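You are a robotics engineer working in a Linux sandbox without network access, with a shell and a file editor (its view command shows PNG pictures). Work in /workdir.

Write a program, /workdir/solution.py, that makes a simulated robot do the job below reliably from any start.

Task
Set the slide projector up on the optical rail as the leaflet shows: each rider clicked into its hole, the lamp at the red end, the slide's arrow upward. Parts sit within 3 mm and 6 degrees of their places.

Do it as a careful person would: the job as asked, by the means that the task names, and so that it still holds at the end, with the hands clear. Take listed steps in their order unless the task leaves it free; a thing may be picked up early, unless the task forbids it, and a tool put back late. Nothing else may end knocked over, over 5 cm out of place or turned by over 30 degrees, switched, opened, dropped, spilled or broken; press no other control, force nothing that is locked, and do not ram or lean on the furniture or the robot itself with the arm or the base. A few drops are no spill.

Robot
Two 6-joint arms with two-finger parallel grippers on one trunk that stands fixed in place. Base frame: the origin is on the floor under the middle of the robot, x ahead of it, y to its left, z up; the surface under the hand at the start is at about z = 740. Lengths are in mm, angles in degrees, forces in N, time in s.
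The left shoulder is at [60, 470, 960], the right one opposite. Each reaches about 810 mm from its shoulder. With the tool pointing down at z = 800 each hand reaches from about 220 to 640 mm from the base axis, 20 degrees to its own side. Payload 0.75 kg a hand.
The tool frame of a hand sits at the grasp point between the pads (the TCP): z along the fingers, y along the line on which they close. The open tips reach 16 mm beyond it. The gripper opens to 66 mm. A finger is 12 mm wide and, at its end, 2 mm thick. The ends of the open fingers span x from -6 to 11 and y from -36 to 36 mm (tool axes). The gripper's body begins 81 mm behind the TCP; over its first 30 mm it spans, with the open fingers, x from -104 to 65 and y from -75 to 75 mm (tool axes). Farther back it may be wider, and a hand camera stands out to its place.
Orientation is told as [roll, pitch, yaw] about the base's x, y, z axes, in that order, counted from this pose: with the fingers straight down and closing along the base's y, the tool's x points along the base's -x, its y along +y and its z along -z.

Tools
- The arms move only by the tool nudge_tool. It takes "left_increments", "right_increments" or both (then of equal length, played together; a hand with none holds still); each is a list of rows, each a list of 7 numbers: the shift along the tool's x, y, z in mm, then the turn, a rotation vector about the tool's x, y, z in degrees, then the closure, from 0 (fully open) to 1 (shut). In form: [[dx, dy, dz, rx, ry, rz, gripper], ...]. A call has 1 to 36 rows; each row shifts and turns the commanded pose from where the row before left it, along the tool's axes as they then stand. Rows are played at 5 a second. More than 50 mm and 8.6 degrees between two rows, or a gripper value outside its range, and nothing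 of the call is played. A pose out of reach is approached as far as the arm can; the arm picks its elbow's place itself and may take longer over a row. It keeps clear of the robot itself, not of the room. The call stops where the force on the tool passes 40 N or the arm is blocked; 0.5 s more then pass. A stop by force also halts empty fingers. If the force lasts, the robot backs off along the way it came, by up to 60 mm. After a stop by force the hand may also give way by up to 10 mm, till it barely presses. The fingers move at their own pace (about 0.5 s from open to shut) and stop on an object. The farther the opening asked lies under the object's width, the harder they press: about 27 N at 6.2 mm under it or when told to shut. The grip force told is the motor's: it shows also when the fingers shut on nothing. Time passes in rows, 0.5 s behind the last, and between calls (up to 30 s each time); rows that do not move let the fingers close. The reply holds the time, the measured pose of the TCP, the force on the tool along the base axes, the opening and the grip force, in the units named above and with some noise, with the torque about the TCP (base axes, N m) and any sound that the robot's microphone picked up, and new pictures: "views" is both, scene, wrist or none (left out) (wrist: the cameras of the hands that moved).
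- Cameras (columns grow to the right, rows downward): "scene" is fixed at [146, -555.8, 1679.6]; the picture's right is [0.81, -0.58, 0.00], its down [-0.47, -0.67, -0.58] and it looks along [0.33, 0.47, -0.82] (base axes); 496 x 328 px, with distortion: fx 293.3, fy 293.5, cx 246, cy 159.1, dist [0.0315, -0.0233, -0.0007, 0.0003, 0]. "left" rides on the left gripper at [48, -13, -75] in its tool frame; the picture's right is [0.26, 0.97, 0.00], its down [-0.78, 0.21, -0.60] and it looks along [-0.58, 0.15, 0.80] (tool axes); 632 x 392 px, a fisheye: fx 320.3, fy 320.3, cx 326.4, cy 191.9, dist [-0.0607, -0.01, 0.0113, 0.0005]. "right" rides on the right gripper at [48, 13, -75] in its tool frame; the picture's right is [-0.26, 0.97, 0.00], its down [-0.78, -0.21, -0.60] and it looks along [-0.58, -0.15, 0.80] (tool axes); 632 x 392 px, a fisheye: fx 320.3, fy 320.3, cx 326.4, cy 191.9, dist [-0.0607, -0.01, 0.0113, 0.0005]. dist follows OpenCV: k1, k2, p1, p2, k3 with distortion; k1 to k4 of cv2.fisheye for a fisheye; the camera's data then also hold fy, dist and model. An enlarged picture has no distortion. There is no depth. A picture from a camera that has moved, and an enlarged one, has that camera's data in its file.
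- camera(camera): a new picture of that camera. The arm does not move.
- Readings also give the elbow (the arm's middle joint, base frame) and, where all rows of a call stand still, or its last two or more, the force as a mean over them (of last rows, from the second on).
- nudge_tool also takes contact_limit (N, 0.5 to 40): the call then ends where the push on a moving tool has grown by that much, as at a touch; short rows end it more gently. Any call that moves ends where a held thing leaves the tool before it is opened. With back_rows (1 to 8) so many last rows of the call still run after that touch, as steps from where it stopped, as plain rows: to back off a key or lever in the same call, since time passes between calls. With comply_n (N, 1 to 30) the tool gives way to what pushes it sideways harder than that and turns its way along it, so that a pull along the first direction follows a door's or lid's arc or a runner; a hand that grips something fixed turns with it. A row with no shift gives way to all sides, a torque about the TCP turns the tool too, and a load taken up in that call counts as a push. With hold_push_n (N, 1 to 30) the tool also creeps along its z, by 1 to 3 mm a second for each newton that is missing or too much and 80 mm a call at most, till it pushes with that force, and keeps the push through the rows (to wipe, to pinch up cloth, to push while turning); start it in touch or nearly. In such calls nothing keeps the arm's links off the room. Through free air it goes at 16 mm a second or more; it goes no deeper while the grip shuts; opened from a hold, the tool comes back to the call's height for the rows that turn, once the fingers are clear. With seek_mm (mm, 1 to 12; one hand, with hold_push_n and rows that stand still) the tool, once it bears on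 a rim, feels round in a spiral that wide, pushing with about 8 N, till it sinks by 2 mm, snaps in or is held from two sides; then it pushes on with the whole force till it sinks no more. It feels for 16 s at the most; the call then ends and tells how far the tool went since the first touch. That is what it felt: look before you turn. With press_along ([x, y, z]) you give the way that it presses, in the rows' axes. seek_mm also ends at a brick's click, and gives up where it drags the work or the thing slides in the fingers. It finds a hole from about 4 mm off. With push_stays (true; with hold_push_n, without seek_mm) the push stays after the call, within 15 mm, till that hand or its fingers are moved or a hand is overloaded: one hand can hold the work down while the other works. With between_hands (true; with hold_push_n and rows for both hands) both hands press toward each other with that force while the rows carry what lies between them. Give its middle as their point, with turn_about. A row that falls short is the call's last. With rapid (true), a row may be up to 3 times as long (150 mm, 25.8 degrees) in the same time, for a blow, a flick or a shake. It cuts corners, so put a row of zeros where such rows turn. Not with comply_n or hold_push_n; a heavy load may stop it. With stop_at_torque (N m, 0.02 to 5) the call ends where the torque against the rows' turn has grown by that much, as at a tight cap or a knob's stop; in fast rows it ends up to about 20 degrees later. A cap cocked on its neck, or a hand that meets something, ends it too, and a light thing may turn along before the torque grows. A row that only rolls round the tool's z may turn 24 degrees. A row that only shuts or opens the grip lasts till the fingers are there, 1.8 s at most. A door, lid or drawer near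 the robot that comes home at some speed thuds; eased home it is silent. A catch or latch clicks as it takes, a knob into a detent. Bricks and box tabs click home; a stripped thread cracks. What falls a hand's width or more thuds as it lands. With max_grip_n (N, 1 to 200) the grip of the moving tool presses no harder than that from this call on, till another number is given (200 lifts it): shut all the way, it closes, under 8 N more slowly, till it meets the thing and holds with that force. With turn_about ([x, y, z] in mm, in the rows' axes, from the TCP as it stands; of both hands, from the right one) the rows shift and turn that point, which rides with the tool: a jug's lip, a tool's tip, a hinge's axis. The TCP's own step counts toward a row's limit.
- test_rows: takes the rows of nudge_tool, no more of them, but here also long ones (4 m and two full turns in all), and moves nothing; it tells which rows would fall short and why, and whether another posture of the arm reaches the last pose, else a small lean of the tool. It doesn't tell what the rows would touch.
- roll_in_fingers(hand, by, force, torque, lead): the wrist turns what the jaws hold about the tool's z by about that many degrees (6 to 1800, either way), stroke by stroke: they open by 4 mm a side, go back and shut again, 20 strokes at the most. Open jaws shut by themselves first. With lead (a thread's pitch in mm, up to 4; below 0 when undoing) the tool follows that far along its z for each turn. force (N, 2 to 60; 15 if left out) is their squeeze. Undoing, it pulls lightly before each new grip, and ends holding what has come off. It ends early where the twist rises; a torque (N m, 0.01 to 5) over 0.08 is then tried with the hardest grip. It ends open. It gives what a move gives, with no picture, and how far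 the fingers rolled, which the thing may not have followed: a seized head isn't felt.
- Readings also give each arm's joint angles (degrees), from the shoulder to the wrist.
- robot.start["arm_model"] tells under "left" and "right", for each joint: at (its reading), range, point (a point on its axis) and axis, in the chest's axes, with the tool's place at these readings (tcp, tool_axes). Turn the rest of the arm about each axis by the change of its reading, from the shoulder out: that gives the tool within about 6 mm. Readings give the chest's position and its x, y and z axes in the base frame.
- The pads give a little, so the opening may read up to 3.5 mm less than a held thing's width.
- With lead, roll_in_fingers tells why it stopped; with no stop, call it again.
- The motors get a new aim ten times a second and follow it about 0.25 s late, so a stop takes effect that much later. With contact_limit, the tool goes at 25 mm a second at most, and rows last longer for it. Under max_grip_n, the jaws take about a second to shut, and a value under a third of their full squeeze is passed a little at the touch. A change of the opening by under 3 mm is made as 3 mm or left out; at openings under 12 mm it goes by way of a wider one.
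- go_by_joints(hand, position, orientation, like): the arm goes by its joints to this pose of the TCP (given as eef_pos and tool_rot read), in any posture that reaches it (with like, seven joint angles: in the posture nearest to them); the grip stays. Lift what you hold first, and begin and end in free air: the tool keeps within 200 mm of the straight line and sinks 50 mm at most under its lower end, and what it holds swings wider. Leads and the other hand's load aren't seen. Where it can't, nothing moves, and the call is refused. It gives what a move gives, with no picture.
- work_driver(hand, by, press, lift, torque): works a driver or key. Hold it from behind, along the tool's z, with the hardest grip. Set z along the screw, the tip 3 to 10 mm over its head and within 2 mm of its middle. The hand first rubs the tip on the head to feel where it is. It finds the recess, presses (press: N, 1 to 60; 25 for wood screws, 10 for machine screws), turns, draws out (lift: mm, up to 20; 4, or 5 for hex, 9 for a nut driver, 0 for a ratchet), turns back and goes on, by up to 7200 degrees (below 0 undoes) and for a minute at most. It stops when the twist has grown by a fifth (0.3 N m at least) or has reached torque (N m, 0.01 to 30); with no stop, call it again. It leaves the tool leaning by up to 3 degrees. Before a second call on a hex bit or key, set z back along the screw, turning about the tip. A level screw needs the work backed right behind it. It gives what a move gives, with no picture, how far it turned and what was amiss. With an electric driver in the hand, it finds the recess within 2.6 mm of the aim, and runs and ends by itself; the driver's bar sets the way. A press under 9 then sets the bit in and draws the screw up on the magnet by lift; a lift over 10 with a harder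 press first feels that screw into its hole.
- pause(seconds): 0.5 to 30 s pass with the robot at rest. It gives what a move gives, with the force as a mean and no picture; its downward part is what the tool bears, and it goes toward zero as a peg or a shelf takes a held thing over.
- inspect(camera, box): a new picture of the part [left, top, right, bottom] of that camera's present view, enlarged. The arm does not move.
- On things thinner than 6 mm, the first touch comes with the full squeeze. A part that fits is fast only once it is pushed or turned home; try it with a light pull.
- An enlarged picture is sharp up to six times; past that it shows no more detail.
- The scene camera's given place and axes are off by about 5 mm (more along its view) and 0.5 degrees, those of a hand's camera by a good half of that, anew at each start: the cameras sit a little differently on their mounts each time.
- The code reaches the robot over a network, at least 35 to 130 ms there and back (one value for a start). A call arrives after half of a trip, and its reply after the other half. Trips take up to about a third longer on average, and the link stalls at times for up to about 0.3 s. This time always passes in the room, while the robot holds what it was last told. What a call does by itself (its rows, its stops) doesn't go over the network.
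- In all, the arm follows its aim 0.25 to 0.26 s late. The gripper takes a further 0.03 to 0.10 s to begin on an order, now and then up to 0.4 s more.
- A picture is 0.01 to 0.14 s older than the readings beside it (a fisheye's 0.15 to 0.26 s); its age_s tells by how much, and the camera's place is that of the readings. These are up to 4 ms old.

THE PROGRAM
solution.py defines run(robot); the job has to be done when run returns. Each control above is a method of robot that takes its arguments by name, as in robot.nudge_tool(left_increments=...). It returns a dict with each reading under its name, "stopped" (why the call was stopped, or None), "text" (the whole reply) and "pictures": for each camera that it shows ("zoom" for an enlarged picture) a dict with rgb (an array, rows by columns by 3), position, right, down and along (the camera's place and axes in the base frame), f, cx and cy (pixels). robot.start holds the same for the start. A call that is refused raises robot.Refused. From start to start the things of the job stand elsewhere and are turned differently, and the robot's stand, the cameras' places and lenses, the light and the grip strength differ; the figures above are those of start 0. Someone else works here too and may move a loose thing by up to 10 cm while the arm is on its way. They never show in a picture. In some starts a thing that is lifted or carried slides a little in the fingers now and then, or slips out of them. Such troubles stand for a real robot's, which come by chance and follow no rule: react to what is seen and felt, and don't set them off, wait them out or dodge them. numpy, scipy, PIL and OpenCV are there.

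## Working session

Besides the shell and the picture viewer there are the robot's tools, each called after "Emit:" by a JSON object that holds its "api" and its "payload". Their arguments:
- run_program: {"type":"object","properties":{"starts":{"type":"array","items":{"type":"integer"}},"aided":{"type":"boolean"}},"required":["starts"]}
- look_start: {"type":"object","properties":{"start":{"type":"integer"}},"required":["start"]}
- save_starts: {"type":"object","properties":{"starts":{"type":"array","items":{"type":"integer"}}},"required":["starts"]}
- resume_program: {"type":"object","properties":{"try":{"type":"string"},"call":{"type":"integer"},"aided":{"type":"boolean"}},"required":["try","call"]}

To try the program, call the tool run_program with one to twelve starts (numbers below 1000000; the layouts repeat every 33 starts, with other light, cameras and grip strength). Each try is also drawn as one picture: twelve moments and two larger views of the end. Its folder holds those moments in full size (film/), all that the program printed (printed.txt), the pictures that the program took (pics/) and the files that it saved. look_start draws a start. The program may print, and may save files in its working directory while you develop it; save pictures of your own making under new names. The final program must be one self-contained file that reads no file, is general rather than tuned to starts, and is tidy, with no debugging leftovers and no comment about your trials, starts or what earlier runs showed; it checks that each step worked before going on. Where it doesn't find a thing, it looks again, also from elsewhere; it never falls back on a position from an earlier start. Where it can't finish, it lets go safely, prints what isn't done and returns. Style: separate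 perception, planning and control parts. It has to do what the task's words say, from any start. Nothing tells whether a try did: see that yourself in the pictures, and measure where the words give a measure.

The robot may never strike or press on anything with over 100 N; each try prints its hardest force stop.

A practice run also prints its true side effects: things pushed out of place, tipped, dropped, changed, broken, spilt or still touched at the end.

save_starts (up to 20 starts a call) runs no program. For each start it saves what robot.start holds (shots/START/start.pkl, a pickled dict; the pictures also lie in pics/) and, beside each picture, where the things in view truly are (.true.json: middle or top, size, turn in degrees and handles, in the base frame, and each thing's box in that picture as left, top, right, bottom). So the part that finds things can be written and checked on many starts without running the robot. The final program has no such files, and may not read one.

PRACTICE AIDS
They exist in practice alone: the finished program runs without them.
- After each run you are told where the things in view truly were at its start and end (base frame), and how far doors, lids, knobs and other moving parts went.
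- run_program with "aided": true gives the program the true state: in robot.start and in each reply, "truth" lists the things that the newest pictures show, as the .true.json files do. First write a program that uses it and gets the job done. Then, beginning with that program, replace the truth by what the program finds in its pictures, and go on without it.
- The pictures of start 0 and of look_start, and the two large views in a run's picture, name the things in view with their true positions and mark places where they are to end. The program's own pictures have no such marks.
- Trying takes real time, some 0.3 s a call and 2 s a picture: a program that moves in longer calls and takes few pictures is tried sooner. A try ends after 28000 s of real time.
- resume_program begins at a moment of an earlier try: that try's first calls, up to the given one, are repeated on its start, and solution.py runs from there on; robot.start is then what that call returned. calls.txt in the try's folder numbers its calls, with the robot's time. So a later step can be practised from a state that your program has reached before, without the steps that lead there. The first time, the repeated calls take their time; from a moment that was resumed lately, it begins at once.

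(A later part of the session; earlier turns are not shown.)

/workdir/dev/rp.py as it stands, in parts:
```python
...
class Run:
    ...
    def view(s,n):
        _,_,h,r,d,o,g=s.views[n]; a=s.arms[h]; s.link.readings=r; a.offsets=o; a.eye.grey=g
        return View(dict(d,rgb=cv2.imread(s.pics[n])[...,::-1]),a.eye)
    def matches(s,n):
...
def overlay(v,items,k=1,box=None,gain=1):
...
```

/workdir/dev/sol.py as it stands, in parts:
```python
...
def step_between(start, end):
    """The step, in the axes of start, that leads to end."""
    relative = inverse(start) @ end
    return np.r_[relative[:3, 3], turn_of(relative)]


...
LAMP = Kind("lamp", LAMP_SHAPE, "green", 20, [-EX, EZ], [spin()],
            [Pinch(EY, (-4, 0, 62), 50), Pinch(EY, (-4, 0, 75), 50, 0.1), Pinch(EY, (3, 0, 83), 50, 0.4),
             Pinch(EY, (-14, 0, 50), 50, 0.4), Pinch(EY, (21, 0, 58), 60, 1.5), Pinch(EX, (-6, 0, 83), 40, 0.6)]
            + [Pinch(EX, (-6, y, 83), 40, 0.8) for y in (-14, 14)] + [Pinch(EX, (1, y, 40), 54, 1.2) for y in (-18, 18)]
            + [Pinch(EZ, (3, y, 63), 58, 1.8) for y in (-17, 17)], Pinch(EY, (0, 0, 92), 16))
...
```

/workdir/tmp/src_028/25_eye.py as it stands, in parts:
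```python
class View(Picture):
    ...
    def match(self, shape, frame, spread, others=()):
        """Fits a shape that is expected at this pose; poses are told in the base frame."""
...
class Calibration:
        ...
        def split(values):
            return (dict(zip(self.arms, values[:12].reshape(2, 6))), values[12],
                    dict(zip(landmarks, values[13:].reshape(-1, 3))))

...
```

```bash
cd /workdir && cat dev/rp.py && cat dev/ov2.py && cat src/20_picture.py src/10_shape.py
```

```text
"""replay of hook logs"""
from replay import *
class Run:
    def __init__(s,pat):
        s.d=glob.glob(f'/workdir/runs/{pat}*')[0]; s.start,s.log=pickle.load(open(s.d+'/log.pkl','rb'))
        s.link=Link(Fake(s.start)); s.arms={h:Arm(s.link,h) for h in('left','right')}
        s.views={e[1]:e for e in s.log if e[0]=='view'}
        pics=[f for f in sorted(glob.glob(s.d+'/pics/*.png'),key=lambda f:int(f.split('/')[-1].split('_')[0])) if not f.split('/')[-1].startswith('000') and 'scene' not in f]
        s.pics=dict(zip(s.views,pics))
    def view(s,n):
        _,_,h,r,d,o,g=s.views[n]; a=s.arms[h]; s.link.readings=r; a.offsets=o; a.eye.grey=g
        return View(dict(d,rgb=cv2.imread(s.pics[n])[...,::-1]),a.eye)
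    def matches(s,n):
        R=[]
        for e in s.log:
            if e[0]=='match' and e[1]==n:
                if isinstance(e[2],str): sh=next(k.shape for k in KINDS.values() if k.name==e[2])
                else: sh=Shape([]); sh.low,sh.high,sh.edges=e[2][0],e[2][1],e[2][2].astype(float)
                O=[]
                for l,h,g in e[5]: o=Shape([]); o.low,o.high=l,h; O.append((o,g))
                R.append(types.SimpleNamespace(shape=sh,frame=e[3],spread=e[4],others=O,fit=e[6],support=e[7],name=e[2] if isinstance(e[2],str) else 'assembly'))
        return R
def overlay(v,items,k=1,box=None,gain=1):
    im=np.clip(v.rgb[...,::-1]*float(gain),0,255).astype(np.uint8); o=np.zeros(2)
    if box: im=im[box[1]:box[3],box[0]:box[2]]; o=np.array(box[:2])
    im=cv2.resize(im,None,fx=k,fy=k,interpolation=cv2.INTER_CUBIC); B=inverse(v.camera)
    for j,(sh,F,O) in enumerate(items):
        _,px,n,sp=visible_edges(v,sh,B@F,[(a,B@b) for a,b in O]); c=[(0,255,0),(0,0,255),(255,0,255),(0,255,255)][j%4]
        for p,t in zip(px-o,n[:,::-1]*[-1,1]*np.maximum(sp[:,None]*.15,.5)):
            a,b=((p-t+.5)*k-.5)*16,((p+t+.5)*k-.5)*16; cv2.line(im,tuple(map(int,a)),tuple(map(int,b)),c,1,cv2.LINE_AA,4)
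    return im
np.set_printoptions(precision=2,suppress=True,linewidth=200)
from rp import *
R=Run(sys.argv[1]); ims=[]; S=int(sys.argv[3]) if len(sys.argv)>3 else 420; C=int(sys.argv[4]) if len(sys.argv)>4 else 3
for n in map(int,sys.argv[2].split(',')):
    v=R.view(n); M=R.matches(n); names=[m.name for m in M]; M=[m for i,m in enumerate(M) if m.name=='assembly' or m.support==max(x.support for x in M if x.name==m.name)]
    k=S/v.rgb.shape[0]; im=overlay(v,[(m.shape,m.fit,m.others) for m in M],k); w=im.shape[1]; im=cv2.resize(im[:,max(0,(w-S)//2):][:,:S],(S,S)); cv2.putText(im,str(n),(3,15),0,.5,(0,255,255)); ims.append(im)
ims+=[ims[0]*0]*(-len(ims)%C)
cv2.imwrite('../tmp/a.png',np.vstack([np.hstack(ims[i:i+C]) for i in range(0,len(ims),C)]))
# =============================================================================
# Perception: pictures, and shapes fitted to their edges
# =============================================================================

class Picture:
    """A camera picture. All poses that go with it are told in the camera's frame."""

    DIRECTIONS = 12

    def __init__(self, data):
        self.rgb = np.asarray(data["rgb"])
        self.size = np.array(self.rgb.shape[1::-1])
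        self.focal = float(data["f"])
        self.centre = np.array([data["cx"], data["cy"]], float)
        self.fisheye = np.asarray(data["dist"], float) if data.get("model") == "fisheye" else None
        self.usable = np.zeros(self.rgb.shape[:2], np.uint8)
        self.usable[3:-3, 3:-3] = 1
        if self.fisheye is not None:
            rows, columns = np.indices(self.usable.shape)
            self.usable[np.hypot(columns - self.centre[0], rows - self.centre[1]) > 0.97 * self.focal] = 0

    def _bend(self, angle):
        return angle * np.polyval([*self.fisheye[::-1], 1], angle ** 2)

    def project(self, points):
        points = np.asarray(points, float)
        if self.fisheye is None:
            scale = 1 / np.maximum(points[..., 2], 1.0)
        else:
            aside = np.maximum(length(points[..., :2]), 1e-9)
            scale = self._bend(np.minimum(np.arctan2(aside, points[..., 2]), 1.6)) / aside
        return self.centre + self.focal * points[..., :2] * scale[..., None]

    def rays(self, pixels):
        flat = (np.asarray(pixels, float) - self.centre) / self.focal
        aside = np.maximum(length(flat), 1e-9)[..., None]
        angle = np.arctan(aside)
        if self.fisheye is not None:
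            for _ in range(8):
                angle = angle + aside - self._bend(angle)
        return np.concatenate([flat / aside * np.sin(angle), np.cos(angle)], -1)

    def sees(self, pixels):
        spots = np.clip(np.rint(pixels), 0, self.size - 1).astype(int)
        return self.usable[spots[..., 1], spots[..., 0]] > 0

    def cover(self, points, margin):
        """Takes the convex outline of these points out of the usable area."""
        hull = cv2.convexHull(np.clip(self.project(points), -2e4, 2e4).astype(np.int32))
        cv2.fillConvexPoly(self.usable, hull, 0)
        cv2.polylines(self.usable, [hull], True, 0, max(1, round(2 * np.radians(margin) * self.focal)))

    def shrunk(self, focal):
        """The same picture with at most this focal length."""
        factor = min(1.0, focal / self.focal)
        if factor > 0.75:
            return self
        size = np.rint(self.size * factor).astype(int)
        factor = size[0] / self.size[0]
        small = Picture({"rgb": cv2.resize(self.rgb, size, interpolation=cv2.INTER_AREA), "f": self.focal * factor,
                         **dict(zip(("cx", "cy"), (self.centre + 0.5) * factor - 0.5))})
        small.fisheye = self.fisheye
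        small.usable &= cv2.erode(cv2.resize(self.usable, size, interpolation=cv2.INTER_NEAREST_EXACT), None)
        return small

    @cached_property
    def colours(self):
        """Log brightness, red over green, and green over blue."""
        mix = np.array([[0.3, 0.5, 0.2], [1, -1, 0], [0, 1, -1]], np.float32)
        return np.log(cv2.GaussianBlur(self.rgb.astype(np.float32), (0, 0), 0.7) + 10) @ mix.T

    def sample(self, image, points):
        """The image's values at these points, and which of them are in view."""
        pixels = self.project(points)
        spots = np.clip(np.rint(pixels), 0, self.size - 1).astype(int)
        return image[spots[..., 1], spots[..., 0]], self.sees(pixels)

    @cached_property
    def tones(self):
        """Log brightness and two colour contrasts, in which edges are measured."""
        mix = np.array([[0.3, 0.5, 0.2], [1.2, -1.2, 0], [0.5, 0.5, -1.0]], np.float32)
        return cv2.GaussianBlur(np.log(self.rgb.astype(np.float32) + 25) @ mix.T, (0, 0), 0.7)

    @cached_property
    def edge_maps(self):
        """For each edge direction, how near each pixel lies to such an edge (half size)."""
        smooth = cv2.GaussianBlur(self.tones, (0, 0), 0.6)
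        gx, gy = (cv2.Sobel(smooth, cv2.CV_32F, *order) / 8 for order in ((1, 0), (0, 1)))
        xx, yy, xy = dot(gx, gx), dot(gy, gy), dot(gx, gy)
        strength, angle = np.sqrt(np.hypot(xx - yy, 2 * xy)), np.arctan2(2 * xy, xx - yy) / 2
        rows, columns = np.indices(angle.shape, np.float32)
        across = [cv2.remap(strength, columns + k * np.cos(angle), rows + k * np.sin(angle), cv2.INTER_LINEAR)
                  for k in (-1, 1, -4, 4)]
        ridge = np.maximum(strength - np.minimum(*across[2:]) - np.median(strength), 0)
        ridge = ridge / (ridge + 0.008) * (strength >= np.maximum(*across[:2])) * self.usable
        maps = []
        for index in range(self.DIRECTIONS):
            aligned = ridge * np.clip(2 * np.cos(angle - np.float32(np.pi * index / self.DIRECTIONS)) ** 24, 0, 1)
            thick = cv2.dilate(aligned, np.ones((3, 3), np.uint8))
            maps.append(cv2.GaussianBlur(thick, (0, 0), 1.3)[::2, ::2])
        return np.array(maps)

    def crossings(self, pixels, normals, spans, reach):
        """Offsets and weights of the edges that cross each sample's normal."""
        offsets = np.arange(-reach - 5, reach + 6, dtype=float)
        tangents = normals[:, ::-1] * [-1, 1] * np.clip(spans, 2, 24)[:, None]
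        grid = (pixels[:, None, None] + offsets[:, None] * normals[:, None, None]
                + np.linspace(-0.45, 0.45, 7)[:, None, None] * tangents[:, None, None]).astype(np.float32)
        profile = cv2.remap(self.tones, grid.reshape(len(pixels), -1, 2), None, cv2.INTER_LINEAR,
                            borderMode=cv2.BORDER_REPLICATE).reshape(*grid.shape[:3], 3).mean(1)
        slope = (profile[:, 5:-3] - profile[:, 3:-5]) / 2 - (profile[:, 8:] - profile[:, :-8]) / 16
        strength = length(slope) * (dot(slope, profile[:, 5:-3] - profile[:, 3:-5]) > 0)
        strength = np.minimum(strength, length(profile[:, 5:-3] - profile[:, 3:-5]) / 2)
        before, here, after = strength[:, :-2], strength[:, 1:-1], strength[:, 2:]
        places = offsets[5:-5] + 0.5 * (after - before) / np.maximum(2 * here - before - after, 1e-6)
        peaks = np.maximum(here - 1.5 * np.median(here), 0) * ((here > before) & (here >= after))
        peaks *= self.sees(grid[:, 3, 5:-5])
        best = np.argsort(-peaks, axis=1)[:, :4]
        peaks = np.take_along_axis(peaks, best, 1)
        weights = peaks / (peaks + 0.006) * np.sqrt(peaks / (peaks[:, :1] + 1e-9))
        return np.clip(np.take_along_axis(places, best, 1), -99, 99), weights


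class Fit:
    """A shape's fitted pose, the share of its edges that were found there, and how sure the pose is."""

    def __init__(self, frame, support=0.0, count=0, information=None):
        self.frame, self.support, self.count = frame, support, count
        self.information = np.zeros((6, 6)) if information is None else information


def visible_edges(picture, shape, frame, others=()):
    """Points (shape's frame), pixels, normals and pixel lengths of the edge samples in view."""
    points, tangents, spans = shape.outline(inverse(frame)[:3, 3])
    seen = apply(frame, points)
    pixels = picture.project(seen)
    run = picture.project(seen + 0.1 * tangents @ frame[:3, :3].T) - pixels
    keep = picture.sees(pixels) & (length(run) * length(seen) > 0.02 * picture.focal)
    for other, other_frame in others:
        back = inverse(other_frame)
        keep[keep] = ~other.hides(back[:3, 3], apply(back, 0.985 * seen[keep]))
    return points[keep], pixels[keep], unit(run[keep])[:, ::-1] * [1, -1], (10 * length(run) * spans)[keep]


def search_shape(picture, shape, frames, reach, others=(), keep=3):
    """Slides each pose over the picture by up to reach degrees.

    Gives the best matches: score, pose tried, and the slide as a rotation about the camera.
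    """
    span = int(np.radians(reach) * picture.focal / 2) + 1
    maps = np.pad(picture.edge_maps, ((0, 0), (span, span), (span, span)))
    windows = np.lib.stride_tricks.sliding_window_view(maps, (2 * span + 1,) * 2, (1, 2))
    found = []
    for frame in frames:
        points, pixels, normals, _ = visible_edges(picture, shape, frame, others)
        if len(points) < 10:
            continue
        spots = np.rint(pixels / 2).astype(int)
        directions = np.rint(np.arctan2(normals[:, 1], normals[:, 0]) / np.pi * picture.DIRECTIONS).astype(int)
        scores = windows[directions % picture.DIRECTIONS, spots[:, 1], spots[:, 0]].sum(0) / (len(points) + 10)
        for _ in range(min(keep, 1 + 4 // len(frames))):
            row, column = np.unravel_index(scores.argmax(), scores.shape)
            found.append((float(scores[row, column]), frame, pixels.mean(0), 2.0 * (np.array([column, row]) - span)))
            scores[max(row - 2, 0):row + 3, max(column - 2, 0):column + 3] = 0
    found.sort(key=lambda entry: -entry[0])
    return [(score, frame, swing(*picture.rays([middle, middle + slide])))
            for score, frame, middle, slide in found[:keep]]


def fit_shape(pictures, shape, frame, spread, others=(), reach=3.0, expected=None):
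    """Pulls a pose onto the pictures' edges, which lie up to reach mm away.

    spread tells how far the pose may lie from the expected one: six deviations
    or a covariance, for a step in the shape's axes.
    """
    expected = frame if expected is None else expected
    spread = np.asarray(spread, float)
    prior = np.linalg.inv(spread) if spread.ndim == 2 else np.diag(spread ** -2.0)
    result = Fit(frame)
    for width in (reach, reach / 2, reach / 4, 0.5, 0.0):
        tracks = []
        for picture in pictures:
            points, pixels, normals, spans = visible_edges(picture, shape, frame, others)
            if len(points) >= 4:
                scale = picture.focal / length(apply(frame, points)).mean()
                blur = max(0.6 + picture.focal / 2500, 0.5 * width * scale)
                places, weights = picture.crossings(pixels, normals, spans, int(2.2 * blur) + 3)
                tracks.append((picture, points, normals, dot(pixels, normals)[:, None] + places, weights, blur))
        if not tracks:
            return result
        for _ in range(3):
            information, pull, support = np.zeros((6, 6)), np.zeros(6), []
            for picture, points, normals, places, weights, blur in tracks:
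                probes = apply(frame, points[:, None] + 0.01 * np.vstack([np.zeros(3), np.eye(3)]))
                along = dot(picture.project(probes), normals[:, None])
                slope = (along[:, 1:] - along[:, :1]) / 0.01
                jacobian = np.hstack([slope, np.radians(np.cross(points, slope))])
                misses = places - along[:, :1]
                match = weights * np.exp(-0.5 * (misses / blur) ** 2)
                share = match / (match.sum(1, keepdims=True) + 0.2)
                information += (jacobian.T * share.sum(1)) @ jacobian / (2 * blur ** 2)
                pull += jacobian.T @ dot(share, misses) / (2 * blur ** 2)
                support.append(1.2 * share.sum(1))
            frame = frame @ step_pose(np.linalg.solve(information + prior,
                                                      pull + prior @ step_between(frame, expected)))
        support = np.concatenate(support)
        result = Fit(frame, support.mean(), len(support), information)
    return result


def camera_pose(data):
    axes = np.array([data["right"], data["down"], data["along"]], float).T
    return pose(turn(turn_of(axes)), data["position"])


def find_camera_mount(picture, nominal, opening):
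    """Where a hand camera truly sits in the tool frame, told by its view of the fingers."""
    fingers, tool = finger_outline(opening), inverse(nominal)
    tries = [shift(*unit(tool[:3, 3]) * depth) @ tool for depth in range(-9, 10, 3)]
    fits = [fit_shape([picture], fingers, pose(tool[:3, :3], slide @ frame[:3, 3]), [5, 5, 5, 0.3, 0.3, 0.3],
                      reach=2, expected=tool) for _, frame, slide in search_shape(picture, fingers, tries, 6)]
    best = max(fits, key=lambda fit: fit.support)
    return inverse(best.frame) if best.support > 0.7 else None


def cover_fingers(picture, mount, opening):
    for hull, side in itertools.product(FINGER_HULLS, (-1, 1)):
        picture.cover(apply(inverse(mount), np.vstack([finger_points(hull, side, opening + give)
                                                       for give in (0, 1.5)])), 0.6)
# =============================================================================
# Shapes: the kit's parts as boxes, with sample points on their edges
# =============================================================================

class Shape:
    """A rigid body made of boxes (x0, x1, y0, y1, z0, z1, bevel, colour).

    Edge samples are rows of: point, tangent, the normals of the two faces that
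    meet there, the bevel and the length of edge that the sample stands for.
    """

    def __init__(self, boxes, marks=(), spacing=4.0):
        self.low = np.array([box[0:6:2] for box in boxes], float).reshape(-1, 3)
        self.high = np.array([box[1:6:2] for box in boxes], float).reshape(-1, 3)
        self.colours = [box[7] for box in boxes]
        rows = [row for index, box in enumerate(boxes) for row in self._box_edges(index, box[6], spacing)]
        self.edges = np.array(rows + [row for mark in marks for row in mark], float)

    @classmethod
    def joined(cls, pieces):
        """One shape out of several (shape, pose) that stand square to each other."""
        whole = cls([])
        corners = np.vstack([apply(frame, shape.corners) for shape, frame in pieces])
        whole.low, whole.high = corners.min(1), corners.max(1)
        whole.edges = np.vstack([np.hstack([apply(frame, shape.edges[:, :3]),
                                            shape.edges[:, 3:12] @ np.kron(np.eye(3), frame[:3, :3].T),
                                            shape.edges[:, 12:]]) for shape, frame in pieces])
        return whole

    def _colour_at(self, point):
        inside = np.flatnonzero(((point > self.low) & (point < self.high)).all(1))
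        return self.colours[inside[0]] if len(inside) else None

    def _box_edges(self, index, bevel, spacing):
        middle, half = (self.low[index] + self.high[index]) / 2, (self.high[index] - self.low[index]) / 2
        for axis, sign1, sign2 in itertools.product(range(3), (-1, 1), (-1, 1)):
            along, normal1, normal2 = np.roll(np.eye(3), -axis, 0) * [[1], [sign1], [sign2]]
            span = 2 * (half[axis] - bevel) - 1.5
            if span < 1:
                continue
            count = max(1, round(span / spacing))
            for offset in (np.arange(count) + 0.5) * span / count - span / 2:
                point = middle + half * (normal1 + normal2) + offset * along
                beside = [self._colour_at(point + 0.1 * way)
                          for way in (normal1 - normal2, normal2 - normal1, normal1 + normal2)]
                if not any(beside):
                    yield [*point, *along, *normal1, *normal2, bevel, span / count]
                elif self.colours[index] not in beside and not (beside[0] and beside[1]):
                    free = normal2 if beside[0] else normal1
                    yield [*point, *along, *free, *free, 0, span / count]

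    @cached_property
    def corners(self):
        picks = np.array(list(itertools.product((0, 1), repeat=3)))
        return self.low[:, None] + picks * (self.high - self.low)[:, None]

    @cached_property
    def middle(self):
        return (self.low.min(0) + self.high.max(0)) / 2

    @cached_property
    def radius(self):
        return length(self.corners - self.middle).max()

    @cached_property
    def skin(self):
        """Points just outside the faces, and the colour under each."""
        points, colours = [], []
        for low, high, colour in zip(self.low, self.high, self.colours):
            lines = [np.linspace(a, b, 2 * max(1, round((b - a) / 8)) + 1)[1::2] for a, b in zip(low, high)]
            for axis in range(3):
                face = list(itertools.product(*lines[:axis], (low[axis] - 0.1, high[axis] + 0.1), *lines[axis + 1:]))
                points += face
                colours += [colour] * len(face)
        outside = self.distance(np.array(points)) > 0
        return np.array(points)[outside], np.array(colours)[outside]

    def hides(self, eye, points):
        """Which points lie behind a box, seen from the eye (all in the shape's frame)."""
        rays = (points - eye)[:, None] + 1e-9
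        near, far = (self.low - eye) / rays, (self.high - eye) / rays
        enter, leave = np.minimum(near, far).max(2), np.maximum(near, far).min(2)
        return ((enter < leave) & (enter < 1) & (leave > 0)).any(1)

    def distance(self, points):
        """Distance of points from the shape; negative inside."""
        beyond = np.maximum(self.low - points[:, None], points[:, None] - self.high)
        return (length(np.maximum(beyond, 0)) + np.minimum(beyond.max(2), 0)).min(1)

    def outline(self, eye):
        """Points, tangents and lengths of the edge samples that show from the eye."""
        point, along, normal1, normal2 = (self.edges[:, i:i + 3] for i in (0, 3, 6, 9))
        bevel = self.edges[:, 12:13]
        sight = unit(eye - point)
        facing = np.sort([dot(sight, normal1), dot(sight, normal2)], axis=0)
        shows = (facing[1] > 0.03) & ((facing[0] < 0.03) | (facing[0] > 0.1))
        shows[shows] = ~self.hides(eye, (point + 0.15 * (normal1 + normal2) + 0.5 * sight)[shows])
        rim = unit(np.cross(along, sight))
        rim *= np.sign(dot(rim, normal1 + normal2))[:, None]
        outward = np.where(facing[0, :, None] < 0.03, rim, unit(normal1 + normal2))
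        point = point + bevel * (outward - normal1 - normal2)
        return point[shows], along[shows], self.edges[shows, 13]


def ring(centre, normal, radius, count=12):
    """Edge samples on a circle that is drawn on a face."""
    normal = np.asarray(normal, float)
    spokes = [turn(normal * 360 * i / count) @ np.roll(normal, 1) for i in range(count)]
    return [[*(centre + radius * spoke), *np.cross(normal, spoke), *normal, *normal, 0, 3 * radius / count]
            for spoke in spokes]


def line(start, end, normal, count):
    """Edge samples on a straight line that is drawn on a face."""
    run = np.subtract(end, start)
    return [[*(start + run * (i + 0.5) / count), *unit(run), *normal, *normal, 0, 0.8 * length(run) / count]
            for i in range(count)]
```

```bash
cd /workdir/dev && cat > t43.py <<'E'
"""overlay: logged fit (green) vs. refit with the present lamp model (red)"""
from rp import *
K=LAMP; ims=[]; S=420
for spec in sys.argv[1:]:
    r,ns=spec.split(':'); R=Run(r)
    for n in map(int,ns.split(',')):
        v=R.view(n); M=[m for m in R.matches(n) if m.name==K.name]
        for m in M:
            f=v.match(K.shape,m.frame,m.spread,m.others)
            print(r,n,'sup %.2f -> %.2f'%(m.support,f.support),'spread',np.round(np.sqrt(np.diag(m.spread)) if np.ndim(m.spread)==2 else m.spread,1),'guess->old',step_between(m.frame,m.fit),'old->new',step_between(m.fit,f.frame))
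        m=M[0]; f=v.match(K.shape,m.frame,m.spread,m.others)
        k=S/v.rgb.shape[0]; im=overlay(v,[(K.shape,m.fit,m.others),(K.shape,f.frame,m.others)],k,gain=1.3); w=im.shape[1]; im=cv2.resize(im[:,max(0,(w-S)//2):][:,:S],(S,S)); cv2.putText(im,f'{r} {n}',(3,15),0,.5,(0,255,255)); ims.append(im)
C=3; ims+=[ims[0]*0]*(-len(ims)%C)
cv2.imwrite('../tmp/a.png',np.vstack([np.hstack(ims[i:i+C]) for i in range(0,len(ims),C)]))
E
python3 t43.py 029_start172:362 029_start190:402 029_start197:431,374,378,420; cat ../src/25_eye.py
```

```text
029_start172 362 sup 0.85 -> 0.60 spread [1. 1. 5. 2. 2. 2.] guess->old [ 0.37  0.28 -4.24 -0.08 -2.16  0.25] old->new [ 0.94 -0.05  0.07 -0.05 -1.16 -0.1 ]
029_start190 402 sup 0.83 -> 0.54 spread [1.  1.  3.1 2.  2.  2. ] guess->old [ 0.22  0.09 -0.1   0.61 -2.12 -1.14] old->new [-2.3   0.33 -2.22 -0.21  2.98  0.8 ]
029_start197 431 sup 0.81 -> 0.53 spread [6.  6.  6.  2.  2.  2.5] guess->old [ 1.48 -0.08 -2.4  -0.11 -2.88  0.12] old->new [-4.79 -1.06 -0.11 -0.74  5.24 -1.41]
029_start197 374 sup 0.41 -> 0.48 spread [4.4 3.  2.  2.  3.  2. ] guess->old [-1.19  0.79  0.7   0.16 -0.51 -0.06] old->new [-2.99 -2.25  3.13 -1.51  3.91  0.9 ]
029_start197 374 sup 0.45 -> 0.39 spread [19.2  5.6  6.1  4.  14.   4. ] guess->old [-41.34   0.95   2.63   0.35  26.11   0.48] old->new [ 34.49  -2.37  15.71  -1.46 -23.77  -0.36]
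029_start197 374 sup 0.33 -> 0.30 spread [19.2  5.6  6.1  4.  14.   4. ] guess->old [-0.61 -0.27 -1.73 -0.31 -1.2  -0.65] old->new [-0.34 -0.11  0.76 -0.23  1.01  1.31]
029_start197 374 sup 0.49 -> 0.38 spread [19.2  5.6  6.1  4.  14.   4. ] guess->old [-0.79 -3.39 -0.06 -3.05  1.   -0.61] old->new [-12.39   1.46 -10.76   1.47   3.61   0.47]
029_start197 378 sup 0.45 -> 0.51 spread [4.4 3.  2.  2.  3.  2. ] guess->old [-4.96 -4.55 -4.54 -3.24  3.23  2.2 ] old->new [-3.66  6.87  6.91  4.72  2.12 -2.5 ]
029_start197 378 sup 0.50 -> 0.51 spread [19.2  5.6  6.1  4.  14.   4. ] guess->old [-54.3    3.75  -0.04   1.85  38.6   -0.05] old->new [ 35.87  -7.55  33.96  -5.54 -34.74   0.7 ]
029_start197 378 sup 0.38 -> 0.31 spread [19.2  5.6  6.1  4.  14.   4. ] guess->old [ 0.75  0.39 11.61 -0.94 -1.45  4.73] old->new [ -0.58  -0.48 -12.46   0.4    0.39  -4.31]
029_start197 378 sup 0.62 -> 0.46 spread [19.2  5.6  6.1  4.  14.   4. ] guess->old [ 14.91  -0.87   2.89  -1.47 -21.03   0.28] old->new [-27.19   3.43  -1.65   2.84  19.9   -0.18]
029_start197 420 sup 0.49 -> 0.44 spread [3.9 2.7 2.  2.  3.  2. ] guess->old [ 0.25  2.23 -2.3   1.02 -0.16 -1.07] old->new [-6.4  -5.55  1.8  -2.24  3.69 -0.73]
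029_start197 420 sup 0.52 -> 0.43 spread [16.9  5.   6.1  4.  14.   4. ] guess->old [-11.92   0.17   2.52  -0.4   16.4   -1.74] old->new [ 11.81   9.78   2.35   6.45 -16.85   2.28]
029_start197 420 sup 0.44 -> 0.32 spread [16.9  5.   6.1  4.  14.   4. ] guess->old [-55.31   3.87   7.35   4.43  45.55  -2.9 ] old->new [ 44.05  -4.4   33.66  -7.65 -44.94   2.27]
029_start197 420 sup 0.53 -> 0.35 spread [16.9  5.   6.1  4.  14.   4. ] guess->old [ 48.12   2.78   6.12   4.13 -37.35   0.84] old->new [-56.53  -3.07  -2.82  -4.41  33.93  -3.23]
class View(Picture):
    """A picture of a hand camera, with the arm's posture at that moment."""

    def __init__(self, data, eye):
        super().__init__(data)
        self.eye, self.joints = eye, eye.arm.joints
        cover_fingers(self, eye.mount, eye.arm.opening)

    @property
    def camera(self):
        return self.eye.arm.links.forward(self.joints + self.eye.arm.offsets) @ self.eye.mount

    def colours_at(self, points):
        """The colours at these points (base frame), counted from the table's, and which are in view."""
        colours, seen = self.sample(self.colours, apply(inverse(self.camera), points))
        return colours - self.eye.grey, seen

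    def match(self, shape, frame, spread, others=()):
        """Fits a shape that is expected at this pose; poses are told in the base frame."""
        camera = self.camera
        back = inverse(camera)
        expected, others = back @ frame, [(other, back @ other_frame) for other, other_frame in others]
        spread = np.diag(np.square(spread)) if np.ndim(spread) == 1 else spread
        middle = apply(expected, shape.middle)
        aside = (np.eye(3) - np.outer(unit(middle), unit(middle))) @ expected[:3, :3] @ np.hstack(
            [np.eye(3), np.radians(np.cross(np.eye(3), shape.middle)).T])
        gain = spread @ aside.T @ np.linalg.inv(aside @ spread @ aside.T + 0.1 * np.eye(3))
        scale = np.repeat([1, np.radians(shape.radius)], 3)
        sizes, ways = np.linalg.eigh((spread - gain @ aside @ spread) * np.outer(scale, scale))
        counts = [min(int(np.sqrt(size) * 0.7), most) for size, most in zip(sizes[4:], (1, 4))]
        tries = [expected @ step_pose(ways[:, 4:] @ (np.sqrt(sizes[4:]) * steps * 2.5 / np.add(counts, 0.7)) / scale)
                 for steps in itertools.product(*(range(-count, count + 1) for count in counts))]
        reach = np.degrees(np.arctan2(2.2 * np.sqrt(np.trace(aside @ spread @ aside.T)), length(middle)))
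        starts = [expected]
        for _, tried, slide in search_shape(self.shrunk(1.6 * length(middle)), shape, tries, min(reach, 12), others):
            spot = apply(tried, shape.middle)
            starts.append(tried @ step_pose(gain @ (slide @ spot - spot)))
        fits = [fit_shape([self], shape, start, spread, others, length(middle) / 70, expected) for start in starts]
        steps = [step_between(expected, fit.frame) for fit in fits]
        best = fits[np.argmax([fit.support * fit.count / (fit.count + 6) - 0.003 * step @ np.linalg.solve(spread, step)
                               for fit, step in zip(fits, steps)])]
        best.frame = camera @ best.frame
        return best


class Eye:
    """The camera on one hand."""

    def __init__(self, arm):
        self.arm = arm
        data = arm.link.robot.start["pictures"][arm.name]
        self.lens = Picture(data)
        nominal = inverse(arm.read_pose) @ camera_pose(data)
        found = find_camera_mount(self.lens, nominal, arm.opening)
        self.mount = nominal if found is None else found
        self.grey = np.array([5.0, 0.0, 0.0])

    @property
    def pose(self):
        return self.arm.pose @ self.mount

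    def glance(self):
        return View(self.arm.link.call("camera", camera=self.arm.name)["pictures"][self.arm.name], self)

    def study(self, points, margin):
        """An enlarged picture of these points with a margin in mm."""
        seen = apply(inverse(self.pose), np.reshape(points, (-1, 3)))
        pixels = np.clip(self.lens.project(seen), 0, self.lens.size)
        half = np.ptp(pixels, axis=0).max() / 2 + margin * self.lens.focal / length(seen).mean()
        half = np.clip(half, 50, self.lens.size.min() / 2)
        middle = np.clip((pixels.min(0) + pixels.max(0)) / 2, half, self.lens.size - half)
        box = np.rint([*(middle - half), *(middle + half)]).astype(int).tolist()
        return View(self.arm.link.call("inspect", camera=self.arm.name, box=box)["pictures"]["zoom"], self)


class Landmark:
    """Something that stands level and still, a known height above the table."""

    def __init__(self, frame, level):
        self.place = np.array([*frame[:2, 3], heading(frame[:3, 0])])
        self.level = level

    def frame(self, table, place=None):
        x, y, yaw = self.place if place is None else place
        return pose(turn(EZ * yaw), (x, y, table + self.level))


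class Calibration:
    """Finds the joints' offsets and the table's height from sightings of landmarks."""

    OFFSET_SPREAD = np.array([1.5, 1, 1, 3, 3, 3])
    CAMERA_SPREAD = [0.6, 0.6, 0.6, 0.2, 0.2, 0.2]
    TABLE, TABLE_SPREAD = 740.0, 2.0

    def __init__(self, arms):
        self.arms, self.sightings, self.table = arms, [], self.TABLE

    def add(self, view, landmark, fit):
        seen = inverse(view.camera) @ fit.frame
        spread = 4 * np.linalg.inv(fit.information + 0.01 * np.eye(6)) + spread_at(seen, self.CAMERA_SPREAD)
        self.sightings.append((view.eye, view.joints, landmark, seen, np.linalg.inv(np.linalg.cholesky(spread))))
        self.solve()

    def solve(self):
        landmarks = list(dict.fromkeys(sighting[2] for sighting in self.sightings))

        def split(values):
            return (dict(zip(self.arms, values[:12].reshape(2, 6))), values[12],
                    dict(zip(landmarks, values[13:].reshape(-1, 3))))

        def misses(values):
            offsets, table, places = split(values)
            rows = [values[:12] / np.tile(self.OFFSET_SPREAD, 2), [(table - self.TABLE) / self.TABLE_SPREAD]]
            for eye, joints, landmark, seen, weight in self.sightings:
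                camera = eye.arm.links.forward(joints + offsets[eye.arm]) @ eye.mount
                miss = weight @ step_between(camera @ seen, landmark.frame(table, places[landmark]))
                rows.append(miss / (1 + miss @ miss / 30) ** 0.25)
            return np.concatenate(rows)

        start = np.concatenate([*(arm.offsets for arm in self.arms), [self.table], *(mark.place for mark in landmarks)])
        offsets, self.table, places = split(least_squares(misses, start, max_nfev=12, ftol=1e-3).x)
        for arm in self.arms:
            arm.offsets = offsets[arm]
        for landmark in landmarks:
            landmark.place = places[landmark]
```

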